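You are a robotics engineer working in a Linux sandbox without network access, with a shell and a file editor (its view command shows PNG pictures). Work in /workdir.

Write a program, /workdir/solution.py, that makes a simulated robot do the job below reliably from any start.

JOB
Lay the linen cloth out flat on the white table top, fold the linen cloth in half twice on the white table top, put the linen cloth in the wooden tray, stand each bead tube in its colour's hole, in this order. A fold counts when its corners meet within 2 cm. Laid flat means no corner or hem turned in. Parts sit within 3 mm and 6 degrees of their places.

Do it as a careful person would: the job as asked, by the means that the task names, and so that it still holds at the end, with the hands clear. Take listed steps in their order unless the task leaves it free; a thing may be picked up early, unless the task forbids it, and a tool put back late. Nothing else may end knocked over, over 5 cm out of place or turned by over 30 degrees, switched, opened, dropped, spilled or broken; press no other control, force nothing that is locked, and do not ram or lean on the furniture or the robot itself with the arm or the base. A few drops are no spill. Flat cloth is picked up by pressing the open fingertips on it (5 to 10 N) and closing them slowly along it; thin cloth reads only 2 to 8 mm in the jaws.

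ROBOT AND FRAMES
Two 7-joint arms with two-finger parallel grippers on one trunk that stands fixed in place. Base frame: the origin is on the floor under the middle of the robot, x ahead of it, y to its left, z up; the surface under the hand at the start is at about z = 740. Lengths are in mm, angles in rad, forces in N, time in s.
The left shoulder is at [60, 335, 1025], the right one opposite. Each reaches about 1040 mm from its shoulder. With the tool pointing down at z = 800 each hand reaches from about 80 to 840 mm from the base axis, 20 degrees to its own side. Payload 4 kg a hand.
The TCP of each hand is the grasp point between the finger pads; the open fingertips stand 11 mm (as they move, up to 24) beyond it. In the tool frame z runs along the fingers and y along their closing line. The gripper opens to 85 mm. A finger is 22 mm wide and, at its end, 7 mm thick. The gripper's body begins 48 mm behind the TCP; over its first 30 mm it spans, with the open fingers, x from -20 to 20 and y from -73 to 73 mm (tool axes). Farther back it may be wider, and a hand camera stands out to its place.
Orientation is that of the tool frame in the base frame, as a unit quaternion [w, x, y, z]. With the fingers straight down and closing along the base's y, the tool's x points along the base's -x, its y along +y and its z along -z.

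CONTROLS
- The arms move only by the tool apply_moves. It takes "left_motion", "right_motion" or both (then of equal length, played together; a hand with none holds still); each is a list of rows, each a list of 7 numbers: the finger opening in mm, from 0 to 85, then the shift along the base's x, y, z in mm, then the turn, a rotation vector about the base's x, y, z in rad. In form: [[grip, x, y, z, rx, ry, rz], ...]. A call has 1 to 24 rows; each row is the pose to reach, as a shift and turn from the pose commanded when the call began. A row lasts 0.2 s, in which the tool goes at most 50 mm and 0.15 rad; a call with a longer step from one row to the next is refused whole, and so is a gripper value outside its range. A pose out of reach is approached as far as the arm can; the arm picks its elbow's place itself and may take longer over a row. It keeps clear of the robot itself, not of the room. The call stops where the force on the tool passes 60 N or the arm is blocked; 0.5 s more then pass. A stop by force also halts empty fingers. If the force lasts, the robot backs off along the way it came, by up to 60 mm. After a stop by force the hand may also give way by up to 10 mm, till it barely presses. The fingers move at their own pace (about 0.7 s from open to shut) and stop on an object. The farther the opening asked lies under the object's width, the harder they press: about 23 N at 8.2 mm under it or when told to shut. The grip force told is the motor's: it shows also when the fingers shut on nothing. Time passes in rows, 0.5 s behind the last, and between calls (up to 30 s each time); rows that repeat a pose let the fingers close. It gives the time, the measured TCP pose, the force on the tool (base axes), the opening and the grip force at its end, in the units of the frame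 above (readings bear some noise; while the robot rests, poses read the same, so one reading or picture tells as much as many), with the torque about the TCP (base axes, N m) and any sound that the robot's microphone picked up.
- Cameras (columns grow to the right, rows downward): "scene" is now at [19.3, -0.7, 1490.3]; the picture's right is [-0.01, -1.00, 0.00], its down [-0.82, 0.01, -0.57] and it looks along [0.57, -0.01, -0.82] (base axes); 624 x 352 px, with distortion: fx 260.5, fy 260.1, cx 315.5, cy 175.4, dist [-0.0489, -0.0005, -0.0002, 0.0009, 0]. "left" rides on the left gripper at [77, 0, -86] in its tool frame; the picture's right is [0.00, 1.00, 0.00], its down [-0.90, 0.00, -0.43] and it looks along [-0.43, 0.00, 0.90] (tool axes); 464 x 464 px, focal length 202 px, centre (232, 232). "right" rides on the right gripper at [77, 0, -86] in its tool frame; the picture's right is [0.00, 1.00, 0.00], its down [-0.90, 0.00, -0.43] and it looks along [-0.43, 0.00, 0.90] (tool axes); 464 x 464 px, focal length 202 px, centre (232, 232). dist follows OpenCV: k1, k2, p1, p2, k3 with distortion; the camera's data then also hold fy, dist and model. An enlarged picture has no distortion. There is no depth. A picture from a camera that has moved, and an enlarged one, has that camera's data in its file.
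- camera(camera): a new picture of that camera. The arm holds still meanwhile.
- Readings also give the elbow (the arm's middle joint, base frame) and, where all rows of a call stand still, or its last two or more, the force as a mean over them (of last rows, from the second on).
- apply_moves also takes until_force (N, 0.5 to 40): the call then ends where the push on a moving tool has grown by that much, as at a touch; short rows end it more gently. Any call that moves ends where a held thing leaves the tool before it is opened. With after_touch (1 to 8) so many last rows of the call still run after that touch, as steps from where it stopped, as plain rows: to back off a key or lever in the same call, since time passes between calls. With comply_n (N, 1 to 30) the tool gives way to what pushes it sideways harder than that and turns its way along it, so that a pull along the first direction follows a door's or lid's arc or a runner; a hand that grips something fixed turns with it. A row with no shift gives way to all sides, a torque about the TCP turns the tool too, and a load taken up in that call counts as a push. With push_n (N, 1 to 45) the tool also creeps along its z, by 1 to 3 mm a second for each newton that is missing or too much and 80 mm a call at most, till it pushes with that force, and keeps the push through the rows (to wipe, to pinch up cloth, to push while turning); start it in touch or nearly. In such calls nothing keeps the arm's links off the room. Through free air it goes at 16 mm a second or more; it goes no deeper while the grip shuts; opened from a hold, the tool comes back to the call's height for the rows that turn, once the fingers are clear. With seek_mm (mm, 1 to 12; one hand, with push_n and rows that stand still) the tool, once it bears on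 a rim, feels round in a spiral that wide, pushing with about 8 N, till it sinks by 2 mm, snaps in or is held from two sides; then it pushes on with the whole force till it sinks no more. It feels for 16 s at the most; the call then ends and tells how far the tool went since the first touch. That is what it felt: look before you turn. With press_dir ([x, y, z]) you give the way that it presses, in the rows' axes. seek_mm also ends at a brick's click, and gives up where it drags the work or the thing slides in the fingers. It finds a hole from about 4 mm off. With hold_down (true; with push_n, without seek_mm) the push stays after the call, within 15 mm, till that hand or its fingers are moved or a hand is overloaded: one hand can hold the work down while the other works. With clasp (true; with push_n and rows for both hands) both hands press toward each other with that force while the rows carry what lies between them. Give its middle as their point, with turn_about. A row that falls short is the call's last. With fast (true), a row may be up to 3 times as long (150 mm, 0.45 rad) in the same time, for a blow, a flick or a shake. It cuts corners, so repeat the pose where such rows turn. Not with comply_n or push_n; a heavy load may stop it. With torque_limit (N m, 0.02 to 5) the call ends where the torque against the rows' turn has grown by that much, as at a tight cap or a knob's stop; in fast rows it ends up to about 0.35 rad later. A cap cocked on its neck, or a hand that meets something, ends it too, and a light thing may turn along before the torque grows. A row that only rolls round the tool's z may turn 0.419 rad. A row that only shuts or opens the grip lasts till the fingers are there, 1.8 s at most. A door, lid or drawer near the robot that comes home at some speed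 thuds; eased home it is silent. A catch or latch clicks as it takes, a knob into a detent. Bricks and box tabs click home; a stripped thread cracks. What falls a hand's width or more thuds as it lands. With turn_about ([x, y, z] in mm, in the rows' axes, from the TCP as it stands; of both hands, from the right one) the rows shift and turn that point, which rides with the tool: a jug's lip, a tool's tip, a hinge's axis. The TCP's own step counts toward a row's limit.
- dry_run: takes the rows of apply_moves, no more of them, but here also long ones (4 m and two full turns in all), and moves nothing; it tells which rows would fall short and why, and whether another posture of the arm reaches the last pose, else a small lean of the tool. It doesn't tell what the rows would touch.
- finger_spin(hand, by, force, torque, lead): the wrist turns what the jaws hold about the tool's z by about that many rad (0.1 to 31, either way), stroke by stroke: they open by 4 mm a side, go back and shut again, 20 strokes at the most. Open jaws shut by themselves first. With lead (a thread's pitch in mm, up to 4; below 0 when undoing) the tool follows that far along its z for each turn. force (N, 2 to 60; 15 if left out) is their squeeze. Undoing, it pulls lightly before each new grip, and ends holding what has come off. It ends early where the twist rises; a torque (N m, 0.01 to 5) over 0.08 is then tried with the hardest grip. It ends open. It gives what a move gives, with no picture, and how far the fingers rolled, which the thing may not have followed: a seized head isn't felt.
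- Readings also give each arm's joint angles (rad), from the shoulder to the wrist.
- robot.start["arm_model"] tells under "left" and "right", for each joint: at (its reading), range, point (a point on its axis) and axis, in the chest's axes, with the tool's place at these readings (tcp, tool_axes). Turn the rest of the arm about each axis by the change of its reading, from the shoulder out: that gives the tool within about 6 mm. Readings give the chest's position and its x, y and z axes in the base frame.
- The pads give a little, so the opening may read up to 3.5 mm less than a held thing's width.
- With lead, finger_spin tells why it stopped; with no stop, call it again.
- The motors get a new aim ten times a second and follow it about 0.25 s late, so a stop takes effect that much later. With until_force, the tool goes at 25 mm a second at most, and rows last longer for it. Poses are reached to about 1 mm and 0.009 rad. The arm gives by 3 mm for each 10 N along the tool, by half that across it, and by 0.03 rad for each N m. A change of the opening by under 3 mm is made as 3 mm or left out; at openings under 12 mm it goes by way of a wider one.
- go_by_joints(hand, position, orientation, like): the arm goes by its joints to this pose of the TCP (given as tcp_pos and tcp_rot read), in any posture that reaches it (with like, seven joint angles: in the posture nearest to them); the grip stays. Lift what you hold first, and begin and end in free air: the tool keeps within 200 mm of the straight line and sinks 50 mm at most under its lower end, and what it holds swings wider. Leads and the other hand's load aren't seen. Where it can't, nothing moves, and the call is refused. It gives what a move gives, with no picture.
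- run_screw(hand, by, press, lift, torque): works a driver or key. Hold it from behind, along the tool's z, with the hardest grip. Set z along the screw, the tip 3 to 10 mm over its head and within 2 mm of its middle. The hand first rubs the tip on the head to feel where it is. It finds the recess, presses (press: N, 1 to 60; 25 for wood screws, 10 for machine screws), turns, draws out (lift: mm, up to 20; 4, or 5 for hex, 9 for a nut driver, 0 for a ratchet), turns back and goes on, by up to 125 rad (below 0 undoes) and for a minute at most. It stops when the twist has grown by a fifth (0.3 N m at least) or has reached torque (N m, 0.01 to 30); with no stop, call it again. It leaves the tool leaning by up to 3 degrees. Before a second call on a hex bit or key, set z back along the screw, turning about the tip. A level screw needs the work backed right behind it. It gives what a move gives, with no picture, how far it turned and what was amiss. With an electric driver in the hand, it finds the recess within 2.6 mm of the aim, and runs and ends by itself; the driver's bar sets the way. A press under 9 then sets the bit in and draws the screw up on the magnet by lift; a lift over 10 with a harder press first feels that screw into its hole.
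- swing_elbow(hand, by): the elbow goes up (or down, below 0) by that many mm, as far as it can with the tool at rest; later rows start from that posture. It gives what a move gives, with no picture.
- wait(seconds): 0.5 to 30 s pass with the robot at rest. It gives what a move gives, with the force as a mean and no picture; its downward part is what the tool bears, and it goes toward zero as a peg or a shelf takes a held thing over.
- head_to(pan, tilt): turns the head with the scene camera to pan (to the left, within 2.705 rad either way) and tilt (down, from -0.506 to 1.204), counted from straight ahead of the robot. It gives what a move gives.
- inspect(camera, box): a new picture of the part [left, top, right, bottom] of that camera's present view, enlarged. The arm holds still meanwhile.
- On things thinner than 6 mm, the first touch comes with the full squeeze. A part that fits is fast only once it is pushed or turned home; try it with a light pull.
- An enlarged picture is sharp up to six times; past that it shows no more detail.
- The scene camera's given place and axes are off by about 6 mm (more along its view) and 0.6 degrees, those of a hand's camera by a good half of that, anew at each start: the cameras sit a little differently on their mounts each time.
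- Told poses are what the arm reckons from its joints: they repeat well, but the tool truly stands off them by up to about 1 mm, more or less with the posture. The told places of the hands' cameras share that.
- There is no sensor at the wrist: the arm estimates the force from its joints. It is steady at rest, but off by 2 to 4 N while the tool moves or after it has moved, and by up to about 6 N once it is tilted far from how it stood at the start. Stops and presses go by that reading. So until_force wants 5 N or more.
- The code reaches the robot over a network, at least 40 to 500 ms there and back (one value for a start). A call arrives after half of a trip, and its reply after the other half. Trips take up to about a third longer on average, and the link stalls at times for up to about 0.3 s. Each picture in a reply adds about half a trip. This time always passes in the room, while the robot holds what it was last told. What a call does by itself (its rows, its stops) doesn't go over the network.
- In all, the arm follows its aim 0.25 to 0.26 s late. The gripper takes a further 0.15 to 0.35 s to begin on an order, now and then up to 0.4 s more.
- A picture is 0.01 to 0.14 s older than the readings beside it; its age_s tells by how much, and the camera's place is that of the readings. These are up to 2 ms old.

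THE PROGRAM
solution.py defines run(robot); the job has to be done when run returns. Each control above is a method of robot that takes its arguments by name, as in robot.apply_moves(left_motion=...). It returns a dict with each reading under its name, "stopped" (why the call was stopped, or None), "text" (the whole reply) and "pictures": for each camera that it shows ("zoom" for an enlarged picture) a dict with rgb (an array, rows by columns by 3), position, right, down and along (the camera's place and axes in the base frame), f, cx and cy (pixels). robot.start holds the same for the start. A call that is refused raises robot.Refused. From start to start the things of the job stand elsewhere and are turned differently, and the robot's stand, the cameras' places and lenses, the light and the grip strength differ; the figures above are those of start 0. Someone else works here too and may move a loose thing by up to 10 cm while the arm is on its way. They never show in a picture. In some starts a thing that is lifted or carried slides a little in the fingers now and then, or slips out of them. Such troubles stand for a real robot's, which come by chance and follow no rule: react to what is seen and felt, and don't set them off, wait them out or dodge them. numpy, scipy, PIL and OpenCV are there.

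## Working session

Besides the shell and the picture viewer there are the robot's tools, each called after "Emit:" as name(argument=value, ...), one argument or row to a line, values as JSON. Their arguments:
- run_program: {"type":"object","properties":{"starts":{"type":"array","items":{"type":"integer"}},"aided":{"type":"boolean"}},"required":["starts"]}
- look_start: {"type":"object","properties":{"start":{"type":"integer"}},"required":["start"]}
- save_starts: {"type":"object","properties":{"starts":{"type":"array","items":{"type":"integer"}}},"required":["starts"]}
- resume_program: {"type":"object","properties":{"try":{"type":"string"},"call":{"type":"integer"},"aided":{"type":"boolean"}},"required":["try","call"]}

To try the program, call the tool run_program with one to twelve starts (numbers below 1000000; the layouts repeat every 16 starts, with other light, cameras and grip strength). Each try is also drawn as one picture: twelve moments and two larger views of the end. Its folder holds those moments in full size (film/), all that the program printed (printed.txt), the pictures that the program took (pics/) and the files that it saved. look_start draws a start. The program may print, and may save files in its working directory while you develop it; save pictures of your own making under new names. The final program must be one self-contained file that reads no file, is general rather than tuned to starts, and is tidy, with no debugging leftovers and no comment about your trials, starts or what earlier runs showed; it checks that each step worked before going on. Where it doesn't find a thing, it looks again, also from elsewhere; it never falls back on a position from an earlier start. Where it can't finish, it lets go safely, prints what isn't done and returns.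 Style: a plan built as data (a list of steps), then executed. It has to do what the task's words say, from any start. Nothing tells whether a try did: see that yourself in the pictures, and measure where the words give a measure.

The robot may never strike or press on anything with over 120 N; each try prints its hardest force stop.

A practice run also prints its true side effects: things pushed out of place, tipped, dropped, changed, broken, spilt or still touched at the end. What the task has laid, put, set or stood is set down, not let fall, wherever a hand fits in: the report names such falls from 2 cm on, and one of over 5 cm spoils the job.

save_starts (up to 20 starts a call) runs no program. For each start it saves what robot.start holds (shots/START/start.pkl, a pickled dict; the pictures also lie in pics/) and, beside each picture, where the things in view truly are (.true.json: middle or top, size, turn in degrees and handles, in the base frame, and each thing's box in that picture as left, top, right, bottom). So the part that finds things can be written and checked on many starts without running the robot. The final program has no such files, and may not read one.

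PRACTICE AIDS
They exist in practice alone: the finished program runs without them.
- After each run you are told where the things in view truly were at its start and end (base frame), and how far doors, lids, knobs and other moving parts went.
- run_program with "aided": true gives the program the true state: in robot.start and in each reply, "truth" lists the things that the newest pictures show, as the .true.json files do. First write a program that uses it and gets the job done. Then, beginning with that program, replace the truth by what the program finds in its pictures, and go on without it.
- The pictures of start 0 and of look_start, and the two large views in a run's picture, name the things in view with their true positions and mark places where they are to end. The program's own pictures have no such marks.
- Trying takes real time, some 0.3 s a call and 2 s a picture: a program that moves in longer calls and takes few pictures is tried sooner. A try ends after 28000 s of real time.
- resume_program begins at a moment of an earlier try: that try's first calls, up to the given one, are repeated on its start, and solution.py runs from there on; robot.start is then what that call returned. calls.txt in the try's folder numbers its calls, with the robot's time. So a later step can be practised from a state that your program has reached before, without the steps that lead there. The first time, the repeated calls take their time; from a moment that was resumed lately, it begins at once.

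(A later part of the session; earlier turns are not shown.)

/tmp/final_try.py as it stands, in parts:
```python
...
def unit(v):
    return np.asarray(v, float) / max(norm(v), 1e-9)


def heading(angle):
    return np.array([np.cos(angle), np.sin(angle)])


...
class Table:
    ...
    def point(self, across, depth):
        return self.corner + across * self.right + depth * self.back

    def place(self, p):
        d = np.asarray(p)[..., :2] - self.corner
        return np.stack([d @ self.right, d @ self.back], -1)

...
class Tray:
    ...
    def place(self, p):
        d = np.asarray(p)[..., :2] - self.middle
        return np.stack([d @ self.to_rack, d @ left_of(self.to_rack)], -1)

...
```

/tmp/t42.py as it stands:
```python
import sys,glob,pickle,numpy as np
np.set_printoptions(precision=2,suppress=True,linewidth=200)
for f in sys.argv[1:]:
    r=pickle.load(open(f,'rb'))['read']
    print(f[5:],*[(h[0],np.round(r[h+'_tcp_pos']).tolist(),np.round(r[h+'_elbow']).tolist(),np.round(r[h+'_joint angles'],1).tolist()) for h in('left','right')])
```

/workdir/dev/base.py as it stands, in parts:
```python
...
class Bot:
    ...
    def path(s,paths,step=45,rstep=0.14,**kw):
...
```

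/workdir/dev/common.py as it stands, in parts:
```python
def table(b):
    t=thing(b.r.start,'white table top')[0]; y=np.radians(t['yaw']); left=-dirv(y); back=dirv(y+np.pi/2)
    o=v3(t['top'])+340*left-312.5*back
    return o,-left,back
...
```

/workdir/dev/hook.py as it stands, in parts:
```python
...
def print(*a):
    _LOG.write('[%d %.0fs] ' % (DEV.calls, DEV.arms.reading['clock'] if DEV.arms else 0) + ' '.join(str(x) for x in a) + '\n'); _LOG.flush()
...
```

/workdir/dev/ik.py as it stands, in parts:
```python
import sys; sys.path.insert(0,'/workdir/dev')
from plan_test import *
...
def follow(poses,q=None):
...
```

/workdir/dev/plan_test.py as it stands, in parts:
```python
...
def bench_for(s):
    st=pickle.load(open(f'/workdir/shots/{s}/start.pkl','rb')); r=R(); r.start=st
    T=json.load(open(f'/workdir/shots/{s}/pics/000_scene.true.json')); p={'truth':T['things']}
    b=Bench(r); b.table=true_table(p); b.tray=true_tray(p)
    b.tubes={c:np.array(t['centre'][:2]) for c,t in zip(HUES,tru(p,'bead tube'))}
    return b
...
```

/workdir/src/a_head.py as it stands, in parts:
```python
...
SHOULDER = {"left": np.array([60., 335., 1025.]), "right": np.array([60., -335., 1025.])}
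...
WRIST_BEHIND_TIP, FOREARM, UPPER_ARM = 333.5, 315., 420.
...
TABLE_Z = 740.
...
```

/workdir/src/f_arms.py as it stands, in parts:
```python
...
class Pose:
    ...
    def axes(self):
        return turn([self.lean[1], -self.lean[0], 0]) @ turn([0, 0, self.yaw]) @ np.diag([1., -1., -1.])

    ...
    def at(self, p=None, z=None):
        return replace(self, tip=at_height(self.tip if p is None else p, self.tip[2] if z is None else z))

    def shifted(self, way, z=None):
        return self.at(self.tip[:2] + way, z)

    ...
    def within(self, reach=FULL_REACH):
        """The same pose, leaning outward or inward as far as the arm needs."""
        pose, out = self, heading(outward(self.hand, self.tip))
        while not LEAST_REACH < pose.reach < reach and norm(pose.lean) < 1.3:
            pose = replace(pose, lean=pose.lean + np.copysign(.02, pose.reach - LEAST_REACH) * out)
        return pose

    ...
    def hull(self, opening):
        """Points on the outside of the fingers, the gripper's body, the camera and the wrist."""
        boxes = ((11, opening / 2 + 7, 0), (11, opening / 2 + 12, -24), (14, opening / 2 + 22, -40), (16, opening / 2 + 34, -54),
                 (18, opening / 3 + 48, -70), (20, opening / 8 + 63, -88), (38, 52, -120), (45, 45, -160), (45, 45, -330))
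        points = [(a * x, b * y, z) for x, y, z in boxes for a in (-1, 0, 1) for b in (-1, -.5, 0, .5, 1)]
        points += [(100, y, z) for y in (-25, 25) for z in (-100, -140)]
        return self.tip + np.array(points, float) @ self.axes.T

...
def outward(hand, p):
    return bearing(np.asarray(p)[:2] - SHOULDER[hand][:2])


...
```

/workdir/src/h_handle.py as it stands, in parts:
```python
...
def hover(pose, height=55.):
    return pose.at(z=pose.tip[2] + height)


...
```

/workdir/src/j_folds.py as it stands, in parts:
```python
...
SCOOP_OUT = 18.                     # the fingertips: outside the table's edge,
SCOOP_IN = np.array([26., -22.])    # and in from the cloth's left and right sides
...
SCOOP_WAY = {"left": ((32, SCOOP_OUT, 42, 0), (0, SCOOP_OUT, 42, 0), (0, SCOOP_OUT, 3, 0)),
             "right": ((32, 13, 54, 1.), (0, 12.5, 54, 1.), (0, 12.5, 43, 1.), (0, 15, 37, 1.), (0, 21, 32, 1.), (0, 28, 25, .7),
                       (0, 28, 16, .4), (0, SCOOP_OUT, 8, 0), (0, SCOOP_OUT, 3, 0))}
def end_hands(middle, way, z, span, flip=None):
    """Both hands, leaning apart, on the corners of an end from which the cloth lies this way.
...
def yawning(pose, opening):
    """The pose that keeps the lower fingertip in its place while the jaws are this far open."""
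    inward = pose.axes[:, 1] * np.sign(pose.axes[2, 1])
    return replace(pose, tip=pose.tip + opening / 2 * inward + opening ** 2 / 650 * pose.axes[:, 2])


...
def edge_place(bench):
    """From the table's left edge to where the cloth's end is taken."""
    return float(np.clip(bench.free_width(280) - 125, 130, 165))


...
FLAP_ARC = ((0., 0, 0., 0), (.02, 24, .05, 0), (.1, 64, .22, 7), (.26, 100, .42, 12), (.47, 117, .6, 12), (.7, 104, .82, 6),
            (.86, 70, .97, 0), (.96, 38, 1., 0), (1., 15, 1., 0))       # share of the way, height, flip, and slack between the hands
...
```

View /tmp/a.png

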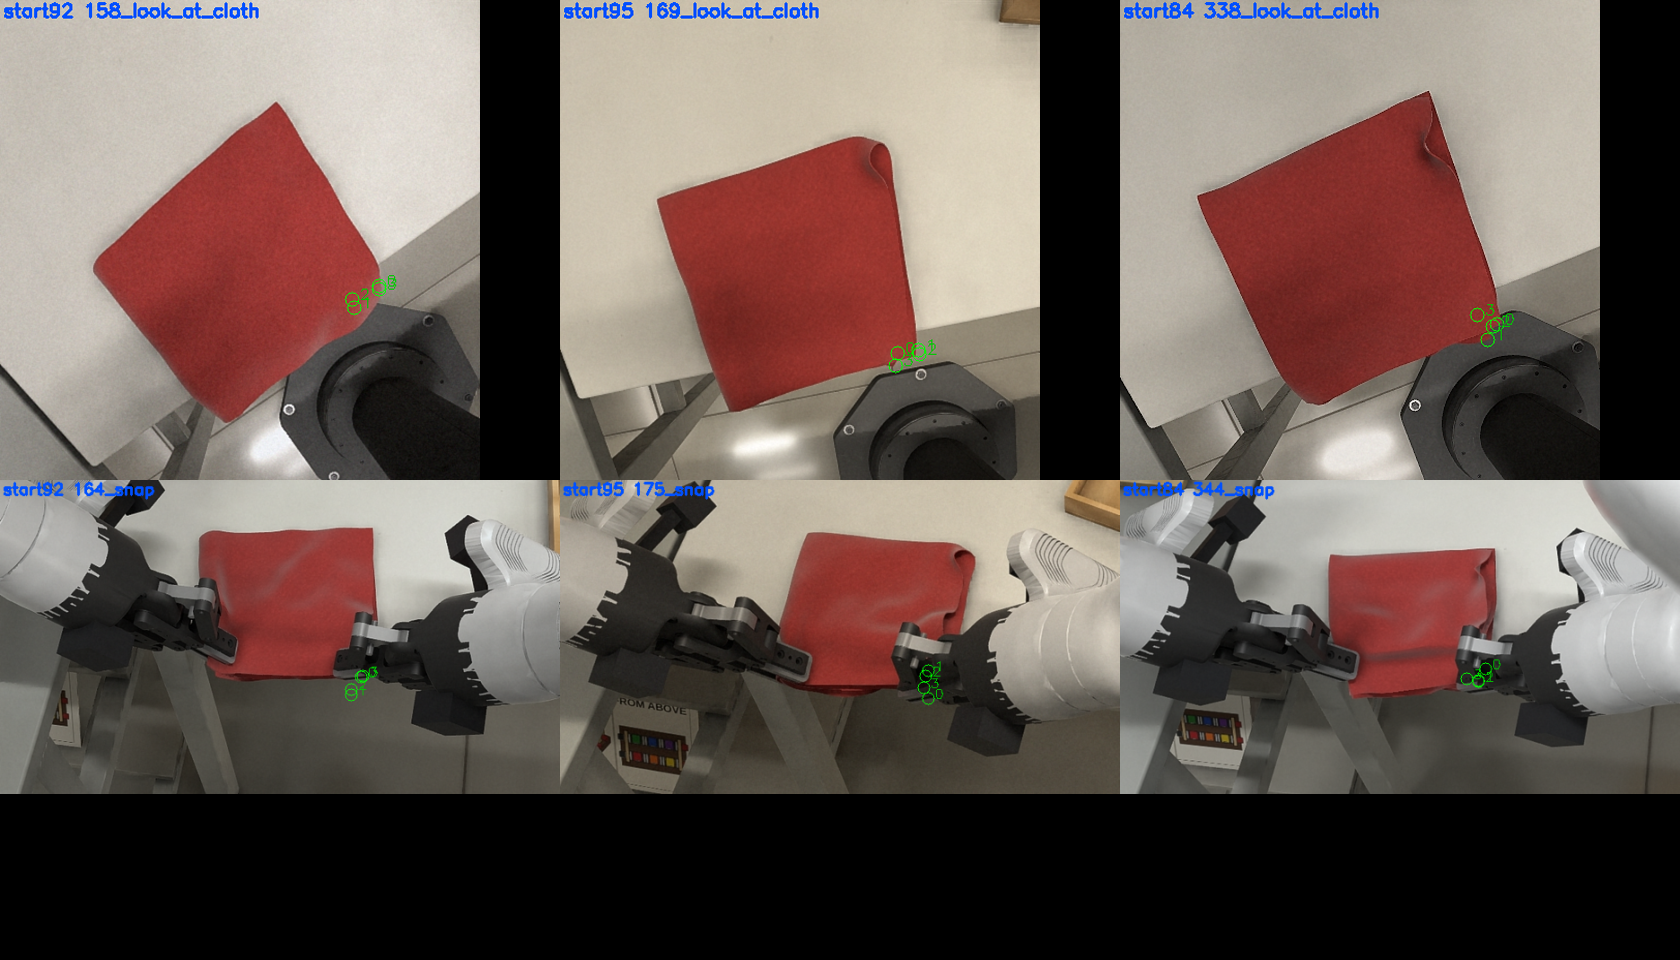

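```bash
cd /workdir; cat > /tmp/t50.py <<'E'
import sys; sys.path.insert(0,'/workdir/dev')
from ik import *
np.set_printoptions(precision=2,suppress=True,linewidth=200)
def bend(p): return np.arccos(unit(p.tip-WRIST_BEHIND_TIP*p.axes[:,2]-SHOULDER[p.hand])@p.axes[:,2])
for s in (0,2,9):
    b=bench_for(s); table=b.table; e=edge_place(b)
    tips=np.array([e-69,e+69])+SCOOP_IN
    p=end_hands(table.point(tips.mean(),-SCOOP_OUT),table.back,TABLE_Z-3,np.ptp(tips),0.)[0]
    for extra in (0,.08,.16,.24):
        q=replace(p,lean=p.lean+extra*heading(outward('left',p.tip)))
        w=[yawning(q.shifted((SCOOP_OUT-out)*table.back-aside*table.right,TABLE_Z-below),84) for aside,out,below,_ in SCOOP_WAY['left']]
        H=np.vstack([x.hull(84) for x in w]); pl=table.place(H); m=(H[:,2]<TABLE_Z)&(H[:,2]>TABLE_Z-40)
        L=[hover(w[0],110).at(z=1000).within(),hover(w[0],110),*w]
        print(s,extra,'lean %.2f %.2f'%(q.lean@table.back,q.lean@table.right),'gap %.1f'%-pl[m,1].max(),[('%.2f'%bend(x),int(x.reach)) for x in L], [x[1][5] for x in follow(L)])
    start=table.point(tips.mean(),-SCOOP_OUT); goal=table.point(tips.mean(),235)
    arc=[end_hands(start+sh*(goal-start),table.back,TABLE_Z+h,np.ptp(tips)-sl,fl)[0] for sh,h,fl,sl in FLAP_ARC]
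    print('  arc',[('%.2f'%bend(x),int(x.reach),'%.2f'%(x.lean@table.right)) for x in arc])
E
python3 /tmp/t50.py; for s in 80 82 93; do python3 /tmp/t42.py $(ls runs/074_start$s/*look_at_cloth.pkl | tail -3); done; sed -n 1,400p src/i_flat.py | grep -n -i "patience"; for s in 92 94 95; do grep -B2 "before pat" runs/074_start$s/log.txt | cut -c1-200; done
```

```text
0 0 lean 0.18 0.70 gap 5.0 [('2.26', 708), ('2.14', 703), ('2.01', 703), ('1.99', 675), ('2.04', 673)] [2.0, 1.8, 1.7, 1.5, 1.6]
0 0.08 lean 0.23 0.64 gap 4.4 [('2.26', 707), ('2.08', 680), ('1.94', 680), ('1.93', 652), ('1.98', 650)] [2.0, 1.7, 1.5, 1.4, 1.4]
0 0.16 lean 0.29 0.58 gap 3.9 [('2.23', 697), ('2.02', 657), ('1.88', 656), ('1.86', 628), ('1.92', 626)] [1.9, 1.5, 1.4, 1.3, 1.3]
0 0.24 lean 0.34 0.53 gap 3.5 [('2.18', 676), ('1.96', 634), ('1.81', 632), ('1.80', 604), ('1.85', 602)] [1.8, 1.4, 1.2, 1.1, 1.2]
  arc [('2.04', 708, '0.70'), ('2.05', 704, '0.69'), ('2.07', 706, '0.67'), ('2.02', 706, '0.62'), ('1.93', 708, '0.56'), ('1.78', 708, '0.50'), ('1.63', 704, '0.45'), ('1.54', 708, '0.44'), ('1.49', 709, '0.43')]
2 0 lean 0.24 0.62 gap 4.4 [('2.24', 706), ('2.11', 698), ('1.97', 697), ('1.96', 668), ('2.02', 666)] [1.9, 1.8, 1.6, 1.5, 1.5]
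2 0.08 lean 0.29 0.55 gap 4.0 [('2.24', 706), ('2.05', 675), ('1.91', 673), ('1.90', 644), ('1.95', 642)] [1.9, 1.6, 1.5, 1.3, 1.4]
2 0.16 lean 0.33 0.49 gap 3.6 [('2.21', 695), ('1.99', 652), ('1.84', 649), ('1.83', 620), ('1.89', 618)] [1.9, 1.5, 1.3, 1.2, 1.2]
2 0.24 lean 0.38 0.43 gap 3.3 [('2.16', 674), ('1.92', 628), ('1.77', 625), ('1.76', 595), ('1.82', 594)] [1.7, 1.3, 1.2, 1.1, 1.1]
  arc [('2.01', 704, '0.62'), ('2.04', 706, '0.62'), ('2.06', 706, '0.61'), ('2.03', 708, '0.56'), ('1.93', 706, '0.50'), ('1.80', 707, '0.45'), ('1.66', 705, '0.41'), ('1.58', 707, '0.39'), ('1.53', 708, '0.38')]
9 0 lean 0.18 0.70 gap 5.0 [('2.04', 411), ('1.74', 348), ('1.50', 349), ('1.44', 340), ('1.52', 336)] [1.1, 0.7, 0.5, 0.4, 0.4]
9 0.08 lean 0.26 0.72 gap 4.2 [('2.00', 389), ('1.68', 327), ('1.44', 330), ('1.37', 321), ('1.46', 315)] [1.1, 0.7, 0.5, 0.5, 0.4]
9 0.16 lean 0.34 0.74 gap 3.5 [('1.95', 366), ('1.63', 306), ('1.39', 314), ('1.31', 303), ('1.39', 295)] [1.1, 0.7, 0.6, 0.6, 0.6]
9 0.24 lean 0.41 0.76 gap 2.9 [('1.90', 344), ('1.58', 286), ('1.33', 299), ('1.25', 287), ('1.33', 277)] [1.0, 0.7, 0.7, 0.8, 0.7]
  arc [('1.56', 349, '0.70'), ('1.61', 352, '0.70'), ('1.67', 371, '0.70'), ('1.71', 413, '0.70'), ('1.70', 467, '0.70'), ('1.65', 521, '0.70'), ('1.59', 558, '0.70'), ('1.55', 581, '0.70'), ('1.51', 592, '0.70')]
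074_start80/d128_look_at_cloth.pkl ('l', [604.0, 251.0, 1001.0], [292.0, 396.0, 1370.0], [-0.2, 0.6, -0.7, 1.3, 0.4, 1.3, -0.3]) ('r', [480.0, -470.0, 1024.0], [178.0, -448.0, 1411.0], [-0.7, 0.4, -0.6, 1.5, 0.2, 1.3, 0.1])
074_start80/d136_look_at_cloth.pkl ('l', [604.0, 249.0, 1001.0], [284.0, 370.0, 1379.0], [-0.1, 0.6, -0.5, 1.3, 0.3, 1.2, -0.2]) ('r', [479.0, -469.0, 1024.0], [172.0, -458.0, 1410.0], [-0.8, 0.4, -0.7, 1.5, 0.3, 1.3, 0.1])
074_start80/d144_look_at_cloth.pkl ('l', [603.0, 251.0, 1002.0], [292.0, 395.0, 1370.0], [-0.2, 0.6, -0.7, 1.3, 0.4, 1.3, -0.3]) ('r', [480.0, -470.0, 1025.0], [173.0, -471.0, 1405.0], [-0.9, 0.5, -0.8, 1.5, 0.3, 1.3, 0.0])
074_start82/d193_look_at_cloth.pkl ('l', [602.0, 316.0, 1002.0], [269.0, 392.0, 1385.0], [-0.3, 0.6, -0.5, 1.3, 0.3, 1.2, -0.2]) ('r', [480.0, -469.0, 1024.0], [177.0, -440.0, 1414.0], [-0.7, 0.4, -0.6, 1.5, 0.2, 1.3, 0.1])
074_start82/d201_look_at_cloth.pkl ('l', [603.0, 316.0, 1002.0], [270.0, 393.0, 1384.0], [-0.3, 0.6, -0.5, 1.3, 0.3, 1.2, -0.2]) ('r', [480.0, -469.0, 1023.0], [177.0, -448.0, 1412.0], [-0.7, 0.4, -0.6, 1.5, 0.2, 1.3, 0.1])
074_start82/d209_look_at_cloth.pkl ('l', [602.0, 315.0, 1003.0], [270.0, 395.0, 1384.0], [-0.3, 0.6, -0.5, 1.3, 0.3, 1.2, -0.2]) ('r', [479.0, -469.0, 1024.0], [175.0, -455.0, 1410.0], [-0.8, 0.4, -0.7, 1.5, 0.3, 1.3, 0.1])
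074_start93/d190_look_at_cloth.pkl ('l', [603.0, 311.0, 994.0], [281.0, 421.0, 1371.0], [-0.4, 0.6, -0.7, 1.3, 0.4, 1.2, -0.3]) ('r', [480.0, -469.0, 1024.0], [173.0, -476.0, 1403.0], [-0.9, 0.5, -0.8, 1.5, 0.4, 1.3, -0.0])
074_start93/d198_look_at_cloth.pkl ('l', [603.0, 311.0, 995.0], [271.0, 380.0, 1385.0], [-0.2, 0.5, -0.4, 1.3, 0.2, 1.2, -0.2]) ('r', [480.0, -470.0, 1024.0], [172.0, -491.0, 1397.0], [-0.9, 0.5, -0.9, 1.5, 0.4, 1.4, -0.0])
074_start93/d207_look_at_cloth.pkl ('l', [603.0, 312.0, 994.0], [272.0, 392.0, 1383.0], [-0.3, 0.6, -0.5, 1.3, 0.3, 1.2, -0.2]) ('r', [480.0, -470.0, 1024.0], [192.0, -382.0, 1421.0], [-0.3, 0.3, -0.0, 1.5, 0.0, 1.3, 0.3])
9:PATIENCE = 3000.        # s on the robot's clock; no lay is begun after that
275:    while (clock := bench.arms.reading["clock"]) < PATIENCE:
279:        leeway = np.interp(clock, (PATIENCE / 3, PATIENCE), (1, 1.4)) if smoothed else .7
[126 290s]    [2.0, 2.0] [[216, 222, 35], [230, 234, 6], [227, 236, 4], [208, 227, 27]]
[129 294s]    [22.1, 22.1] [[224, 239, 3], [231, 234, 4], [228, 236, 4], [216, 241, 6]]
[129 294s]   before pat {'10': 9, '20': 5, '21': 4, '30': 9, '31': 17, '32': 13}
[128 334s]    [3.2, 2.2] [[231, 246, 1], [204, 224, 13], [223, 229, 36], [231, 247, 4]]
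[131 338s]    [22.0, 22.0] [[231, 246, 1], [215, 235, 16], [234, 254, 11], [232, 248, 1]]
[131 338s]   before pat {'10': 25, '20': 13, '21': 27, '30': 2, '31': 26, '32': 12}
[147 390s]    [3.1, 2.1] [[229, 234, 8], [213, 223, 29], [218, 217, 33], [229, 231, 10]]
[150 395s]    [22.5, 22.1] [[228, 234, 7], [214, 243, 8], [218, 243, 6], [228, 232, 10]]
[150 395s]   before pat {'10': 17, '20': 13, '21': 4, '30': 4, '31': 18, '32': 15}
```

```bash
cd /workdir; cat src/i_flat.py
```

```text
# ---------------------------------------------------------------- laying the cloth flat

CORNER_DEPTH, CORNER_OPENING = 34., 46.
HEM_SPAN = CLOTH_SIDE - 68.
AWAY, TOWARD = 1, -1
HEM_LAY = {AWAY: ((-45, 290), (-45, 140), (25, 90), (130, 55), (290, 34)),       # depth and height of the hands
           TOWARD: ((390, 285), (320, 245), (195, 135), (110, 60), (40, 34))}
LANDING = 20.           # the hands come down backward by this much, so that the corners' tips trail outward
PATIENCE = 3000.        # s on the robot's clock; no lay is begun after that


@dataclass
class Hold:
    """A corner of the outline, the pose that pinches it, and the hand's yaw when the corner is laid down."""
    corner: Corner
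    pose: Pose
    final_yaw: float


def pinch_place(table, corner):
    """Where to pinch a corner: a little way in, or farther if it hangs over the table's edge."""
    depth = np.clip(17 / np.sin(np.radians(corner.angle / 2) + .01), CORNER_DEPTH - min(corner.blunt, 8), 60)
    places = (corner.point + (depth + more) * corner.inward for more in range(0, 61, 10))
    return next((p for p in places if table.holds(p, 14)), None)


def hold_options(bench, hand, corner, final_place, final_inward, lean=0.):
    options = []
    p = pinch_place(bench.table, corner)
    for cost, pose in () if p is None else pinch_options(bench, hand, p, bearing(corner.inward), CORNER_OPENING, least_lean=lean):
        final = upright(hand, final_place, TABLE_Z + 10, pose.yaw + bearing(final_inward) - bearing(corner.inward)).within()
        if abs(final.twist) < 2.4 and bench.has_room(final, CORNER_OPENING):
            options.append((cost + .1 * abs(final.twist - pose.twist), Hold(corner, pose, final.yaw)))
    return options[:16:2]


def peering(pose):
    """The pose from which the hand's camera sees the place of this pinch."""
    return replace(pose, tip=pose.tip - pose.axes @ [12, 0, 100])


def lay_place(bench, depth, across=0.):
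    return bench.table.point(bench.lane() + across, depth)


@dataclass
class Notes:
    """What the next lay should know of those before it."""
    laid: tuple = ()        # where the last one let go of the cloth
    times: int = 0          # how many in a row were by those corners
    swing: float = 0.       # the sense of the last quarter turn that the open cloth was given
    missed: tuple = ()      # where pinches have failed since

    def repeats(self, corners):
        return self.times * all(any(norm(corner.point - p) < 55 for p in self.laid) for corner in corners)

    def misses(self, corners):
        return sum(norm(corner.point - p) < 30 for corner in corners for p in self.missed)


def hem_hands(bench, holds, depth, height, span):
    return [upright(hand, lay_place(bench, depth, -SIDE[hand] * span / 2), TABLE_Z + height, hold.final_yaw).within(700)
            for hand, hold in zip(HANDS, holds)]


def hem_lift(bench, holds, poses, way):
    """The stations that take a pinched hem up, slack, to where its lay begins."""
    left, right = poses
    span, middle, along = norm(left.tip - right.tip), (left.tip + right.tip)[:2] / 2, unit((left.tip - right.tip)[:2])
    slack = max(min(span, HEM_SPAN) - 30, min(span, 150))
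    return [[pose.at(middle + SIDE[pose.hand] * along * min(span, slack + 15) / 2, TABLE_Z + 210).within() for pose in poses],
            hem_hands(bench, holds, *HEM_LAY[way][0], max(slack, 150))]


def hem_holds(bench, corners, way):
    """The ways in which the left and the right hand can take these corners, with their costs, the best first.

    Where the arms would cross too closely, the hands lean so that their wrists stay apart.
    """
    table, depth = bench.table, HEM_LAY[way][-1][0]
    options = [[], []]
    for lean in (0., .4, .65):
        for found, hand, corner in zip(options, HANDS, corners):
            found += hold_options(bench, hand, corner, lay_place(bench, depth, -SIDE[hand] * HEM_SPAN / 2),
                                  SIDE[hand] * table.right - way * table.back, lean)
        pairs = sorted(((a + b, [left, right]) for a, left in options[0] for b, right in options[1]), key=lambda pair: pair[0])
        clear = ((cost, holds) for cost, holds in pairs
                 if arm_gap(holds[0].pose, holds[1].pose) > ARM_GAP and clearance(holds[0].pose, holds[1].pose, 60) > 25)
        if (best := list(islice(clear, 0, 13, 6))) or not pairs:
            return best
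    return []


def swing_of(bench, corners):
    """By how much the cloth is turned round if it is laid with these corners in the left and the right hand."""
    return wrap(bearing(bench.table.right) - bearing(corners[1].point - corners[0].point))


def lay_worth(cloth, notes, pair, chance, way, swing, cost):
    """How much it promises to lay the cloth this way by these corners, which end one hem with this chance.

    On a heap any two outlying corners help. On an open cloth a lay away from the robot is best, since the table's edge
    turns out the hem that trails; so the hems take turns in the hands, always round the cloth the same way.
    """
    repeats, misses, effort = notes.repeats(pair), notes.misses(pair), abs(swing) + cost
    if cloth.share < OPEN_SHARE:
        gain = chance + .08 * min(norm(pair[1].point - pair[0].point) / 260, 1) ** 2
        return gain * .45 ** misses * (.4 if repeats else 1) * (1 if way == AWAY else .7) * np.exp(-.06 * effort)
    gain = .35 + chance if way == AWAY else .25 + .3 * chance
    return gain - .6 * repeats - .55 * (swing * notes.swing < -.6) - .3 * misses - .03 * effort


def choose_pair(bench, cloth, notes):
    """The two corners that promise most among those that the hands can take, with the way to lay them."""
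    arms, choices, heaped = bench.arms, [], cloth.share < OPEN_SHARE
    pairs = [(cloth.hem_chance(*pair), pair) for pair in permutations(cloth.corners, 2)]
    pairs = [(chance, pair) for chance, pair in pairs if chance > (0 if heaped else .3)]
    if not heaped:
        four = [cloth.corner_at(index) for index in cloth.four_corners()]
        sides = [(cloth.hem_chance(*pair), pair) for pair in zip(four, four[1:] + four[:1])]
        pairs += [(chance, pair) for chance, pair in sides if chance <= .3 and max(corner.chance for corner in pair) > .5]
    pairs = [(chance, pair) for chance, pair in pairs if 130 < norm(pair[1].point - pair[0].point) < 335]
    for chance, pair in sorted(pairs, key=lambda option: -option[0])[:12]:
        for way in (AWAY, TOWARD):
            swing = swing_of(bench, pair[::-way])
            for cost, holds in hem_holds(bench, pair[::-way], way) if abs(swing) < 2.15 else ():
                choices.append((lay_worth(cloth, notes, pair, chance, way, swing, cost), holds, way))
    for _, holds, way in sorted(choices, key=lambda choice: -choice[0])[:12 if heaped else 24]:
        poses = [hold.pose for hold in holds]
        if arms.could_move(*arms.way_to([*map(peering, poses)]), [*map(skim, poses)], *hem_lift(bench, holds, poses, way)):
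            print("  choice %.2f" % _, "swing %.1f" % swing_of(bench, [h.corner for h in holds]), "best", np.round(sorted(pair[0] for pair in pairs)[-3:], 2).tolist())  #D
            return holds, way
    return None


def choose_corner(bench, cloth, notes):
    """The corner that is most likely one of the cloth's own and that a hand can take."""
    options = []
    for corner in cloth.corners + [cloth.corner_at(index) for index in cloth.four_corners()]:
        gain = (corner.chance + .1) * .45 ** notes.misses([corner]) * (.7 if notes.repeats([corner]) else 1)
        for hand in HANDS:
            options += [(gain * np.exp(-.15 * cost - .1 * (hand == "right")), hold) for cost, hold
                        in hold_options(bench, hand, corner, lay_place(bench, CORNER_LAY[-1][0]), -bench.table.back)]
    return max(options, key=lambda option: option[0], default=(0, None))[1]


def take_corners(bench, holds):
    """Look at each corner closely and pinch it."""
    arms, poses = bench.arms, []
    if len(holds) == 1:
        arms.park(other_hand(holds[0].pose.hand))
    arms.travel(*(peering(hold.pose) for hold in holds), opening=60)
    for hold in holds:
        pose = hold.pose
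        near, corner = corner_near(arms, pose.hand, hold.corner.point, 90)
        p = corner and pinch_place(bench.table, corner)
        if p is not None and bench.has_room(pose.at(p), CORNER_OPENING, 4.):
            pose = pose.at(p)
        if near is None or near.depth_of(pose.tip) < -6:
            raise Slip("the corner is not where it was")
        poses.append(pose)
    if not pinch(bench, poses, CORNER_OPENING, 10):
        raise Slip("the pinch came up empty")


def lay_by_hem(bench, holds, way):
    """Hang the cloth from both hands with the hem between them taut, and lay it down along the lane."""
    arms, hands_at = bench.arms, partial(hem_hands, bench, holds)
    lift = hem_lift(bench, holds, [arms.pose(hand) for hand in HANDS], way)
    try:
        arms.move(*lift, step=40)
    except Shortfall:
        arms.move(lift[-1], step=40)
    arms.move(hands_at(*HEM_LAY[way][0], HEM_SPAN), step=8, until_force=5)
    span = norm(arms.pose("left").tip - arms.pose("right").tip)
    print("span", round(span), [arms.gap(hand) for hand in HANDS])  #D
    arms.move(*(hands_at(depth, height, span) for depth, height in HEM_LAY[way][1:]), step=25)
    end = HEM_LAY[way][-1][0]
    landed = hands_at(end - way * LANDING, 0, span - 18)
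    arms.move(hands_at(end, 22, span), [skim(pose, 4.) for pose in landed], step=14)
    press_open(arms, {pose.hand: outward_slide(bench, pose, way) for pose in landed}, CORNER_OPENING + 4)


def outward_slide(bench, pose, way):
    """The slide that draws a laid corner on and out, as far out as there is room."""
    slides = [(LANDING + 6) * way * bench.table.back - out * SIDE[pose.hand] * bench.table.right for out in (20, 15, 10, 5, 0)]
    return next((slide for slide in slides if bench.has_room(pose.shifted(slide), CORNER_OPENING + 4, 3.)), slides[-1])


def shake_out(bench, cloth):
    """Pinch up a little of the top layer well inside the outline, and lay the cloth down anew from there."""
    options = []
    for p in cloth.middle + 22 * (np.mgrid[-5:6, -5:6].reshape(2, -1).T):
        depth = cloth.depth_of(p)
        if depth > 20 and bench.table.holds(p, 25):
            z = TRAY_FLOOR_Z + 4 if bench.tray.inside(p) > 0 else TABLE_Z + 1
            options += [(cost - min(depth, 40) / 20 - norm(p - cloth.middle) / 150, pose) for hand in HANDS
                        for cost, pose in pinch_options(bench, hand, p, outward(hand, p), 50, 0., z)]
    if not options:
        raise Trouble("no part of the cloth is in reach")
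    pose = min(options, key=lambda option: option[0])[1]
    print("  ACT shake", pose.hand, bench.table.place(pose.tip))  #D
    bench.arms.park(other_hand(pose.hand))
    bench.arms.travel(hover(pose), opening=36)
    if pinch(bench, [pose], 36, 8) or pinch(bench, [pose], 50, 11):
        lay_by_one_hand(bench, pose.hand)
    else:
        release(bench.arms, [hover(pose, 12)], 46)


def spread_once(bench, cloth, notes, hands):
    """One lay: by two corners, by one, or from inside, as far as they offer. Gives the notes for the next."""
    arms = bench.arms
    pair = choose_pair(bench, cloth, notes) if hands > 1 else None
    holds = pair[0] if pair else [choose_corner(bench, cloth, notes) if hands else None]
    try:
        if holds[0] is None:
            shake_out(bench, cloth)
            return Notes()
        report(bench, cloth, holds, pair and pair[1])  #D
        take_corners(bench, holds)
        if pair:
            lay_by_hem(bench, *pair)
        else:
            lay_by_one_hand(bench, holds[0].pose.hand, holds[0].final_yaw)
    except Trouble as trouble:
        print("TROUBLE", trouble)  #D
        missed = tuple(hold.corner.point for hold in holds if hold and not holds_cloth(arms, hold.pose.hand))
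        recover(bench)
        return replace(notes, missed=notes.missed + missed)
    corners = [hold.corner for hold in holds]
    swing = swing_of(bench, corners) if pair and cloth.share > .6 else 0.
    return Notes(tuple(arms.pose(hold.pose.hand).tip[:2] for hold in holds), 1 + notes.repeats(corners),
                 np.sign(swing) if abs(swing) > .8 else notes.swing * bool(swing))


def square_for(bench, corners):
    """Where four corners belong: on the nearest square of the cloth's size that fits on the lane."""
    places = bench.table.place(corners)
    middle = places.mean(0)
    spokes = np.arctan2(*(places - middle).T[::-1]) - np.pi / 4
    skew = np.angle(np.exp(4j * spokes).sum()) / 4
    spokes = np.round((spokes - skew) / (np.pi / 2)) * np.pi / 2 + np.pi / 4
    width = bench.free_width(middle[1] + 160)
    skew = np.clip(skew, *np.array([-1, 1]) * np.clip((width - 16) / CLOTH_SIDE - 1, 0, .15))
    half = CLOTH_SIDE / 2 * (np.cos(skew) + abs(np.sin(skew)))
    middle = np.maximum(np.minimum(middle, (width - half - 8, 215)), (half + 7, half + 12))
    return bench.table.point(*(middle + CLOTH_SIDE / np.sqrt(2) * heading(spokes + skew).T).T[..., None])


def smooth(bench, cloth):
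    """Draw the corners of the open cloth out to their places, two opposite ones at a time. False if that is too far."""
    corners = [cloth.corner_at(index) for index in cloth.four_corners()]
    points = np.array([corner.point for corner in corners])
    square = square_for(bench, points)
    if np.linalg.norm(square - points, axis=1).max() > 75:
        return False
    starts = [corner.point + 26 * corner.inward for corner in corners]
    strokes = [(start, aim - 23 * unit(aim - square.mean(0)) - start) for start, aim in zip(starts, square)]
    try:
        for k in np.argsort(np.linalg.norm(points[:2] - points[2:], axis=1)):
            stroke(bench, strokes[k], strokes[k + 2])
    except Trouble as trouble:
        print(f"Smoothing was cut short: {trouble}.")
        recover(bench)
    return True


def lies_on_lane(bench, cloth):
    return np.all(bench.table.holds(cloth.outline, -3)) and bench.tray.distance(cloth.outline).min() > -3


def lay_flat(bench):
    notes, best, idle, smoothed = Notes(), 0., 0, 0.
    while (clock := bench.arms.reading["clock"]) < PATIENCE:
        cloth = look_at_cloth(bench)
        if clear_lane(bench):
            cloth = look_at_cloth(bench)
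        leeway = np.interp(clock, (PATIENCE / 3, PATIENCE), (1, 1.4)) if smoothed else .7
        if cloth.flaw(leeway) is None and lies_on_lane(bench, cloth) and first_ridge(bench, cloth):
            return
        if cloth.share > smoothed + .012 and (cloth.is_open() or idle % 3 == 2 and cloth.share > .86) and smooth(bench, cloth):
            smoothed = cloth.share
            continue
        idle, best, smoothed = 0 if cloth.share > best + .05 else idle + 1, max(best, cloth.share), 0.
        hands = 2 if idle < (3 if best < OPEN_SHARE else 9) else 1 if bench.setbacks["fresh start"] % 3 < 2 else 0
        notes = spread_once(bench, cloth, notes, hands)
        if hands < 2:
            bench.setbacks["fresh start"] += 1
            best = 0.
    raise Trouble("the cloth does not lie flat")
```

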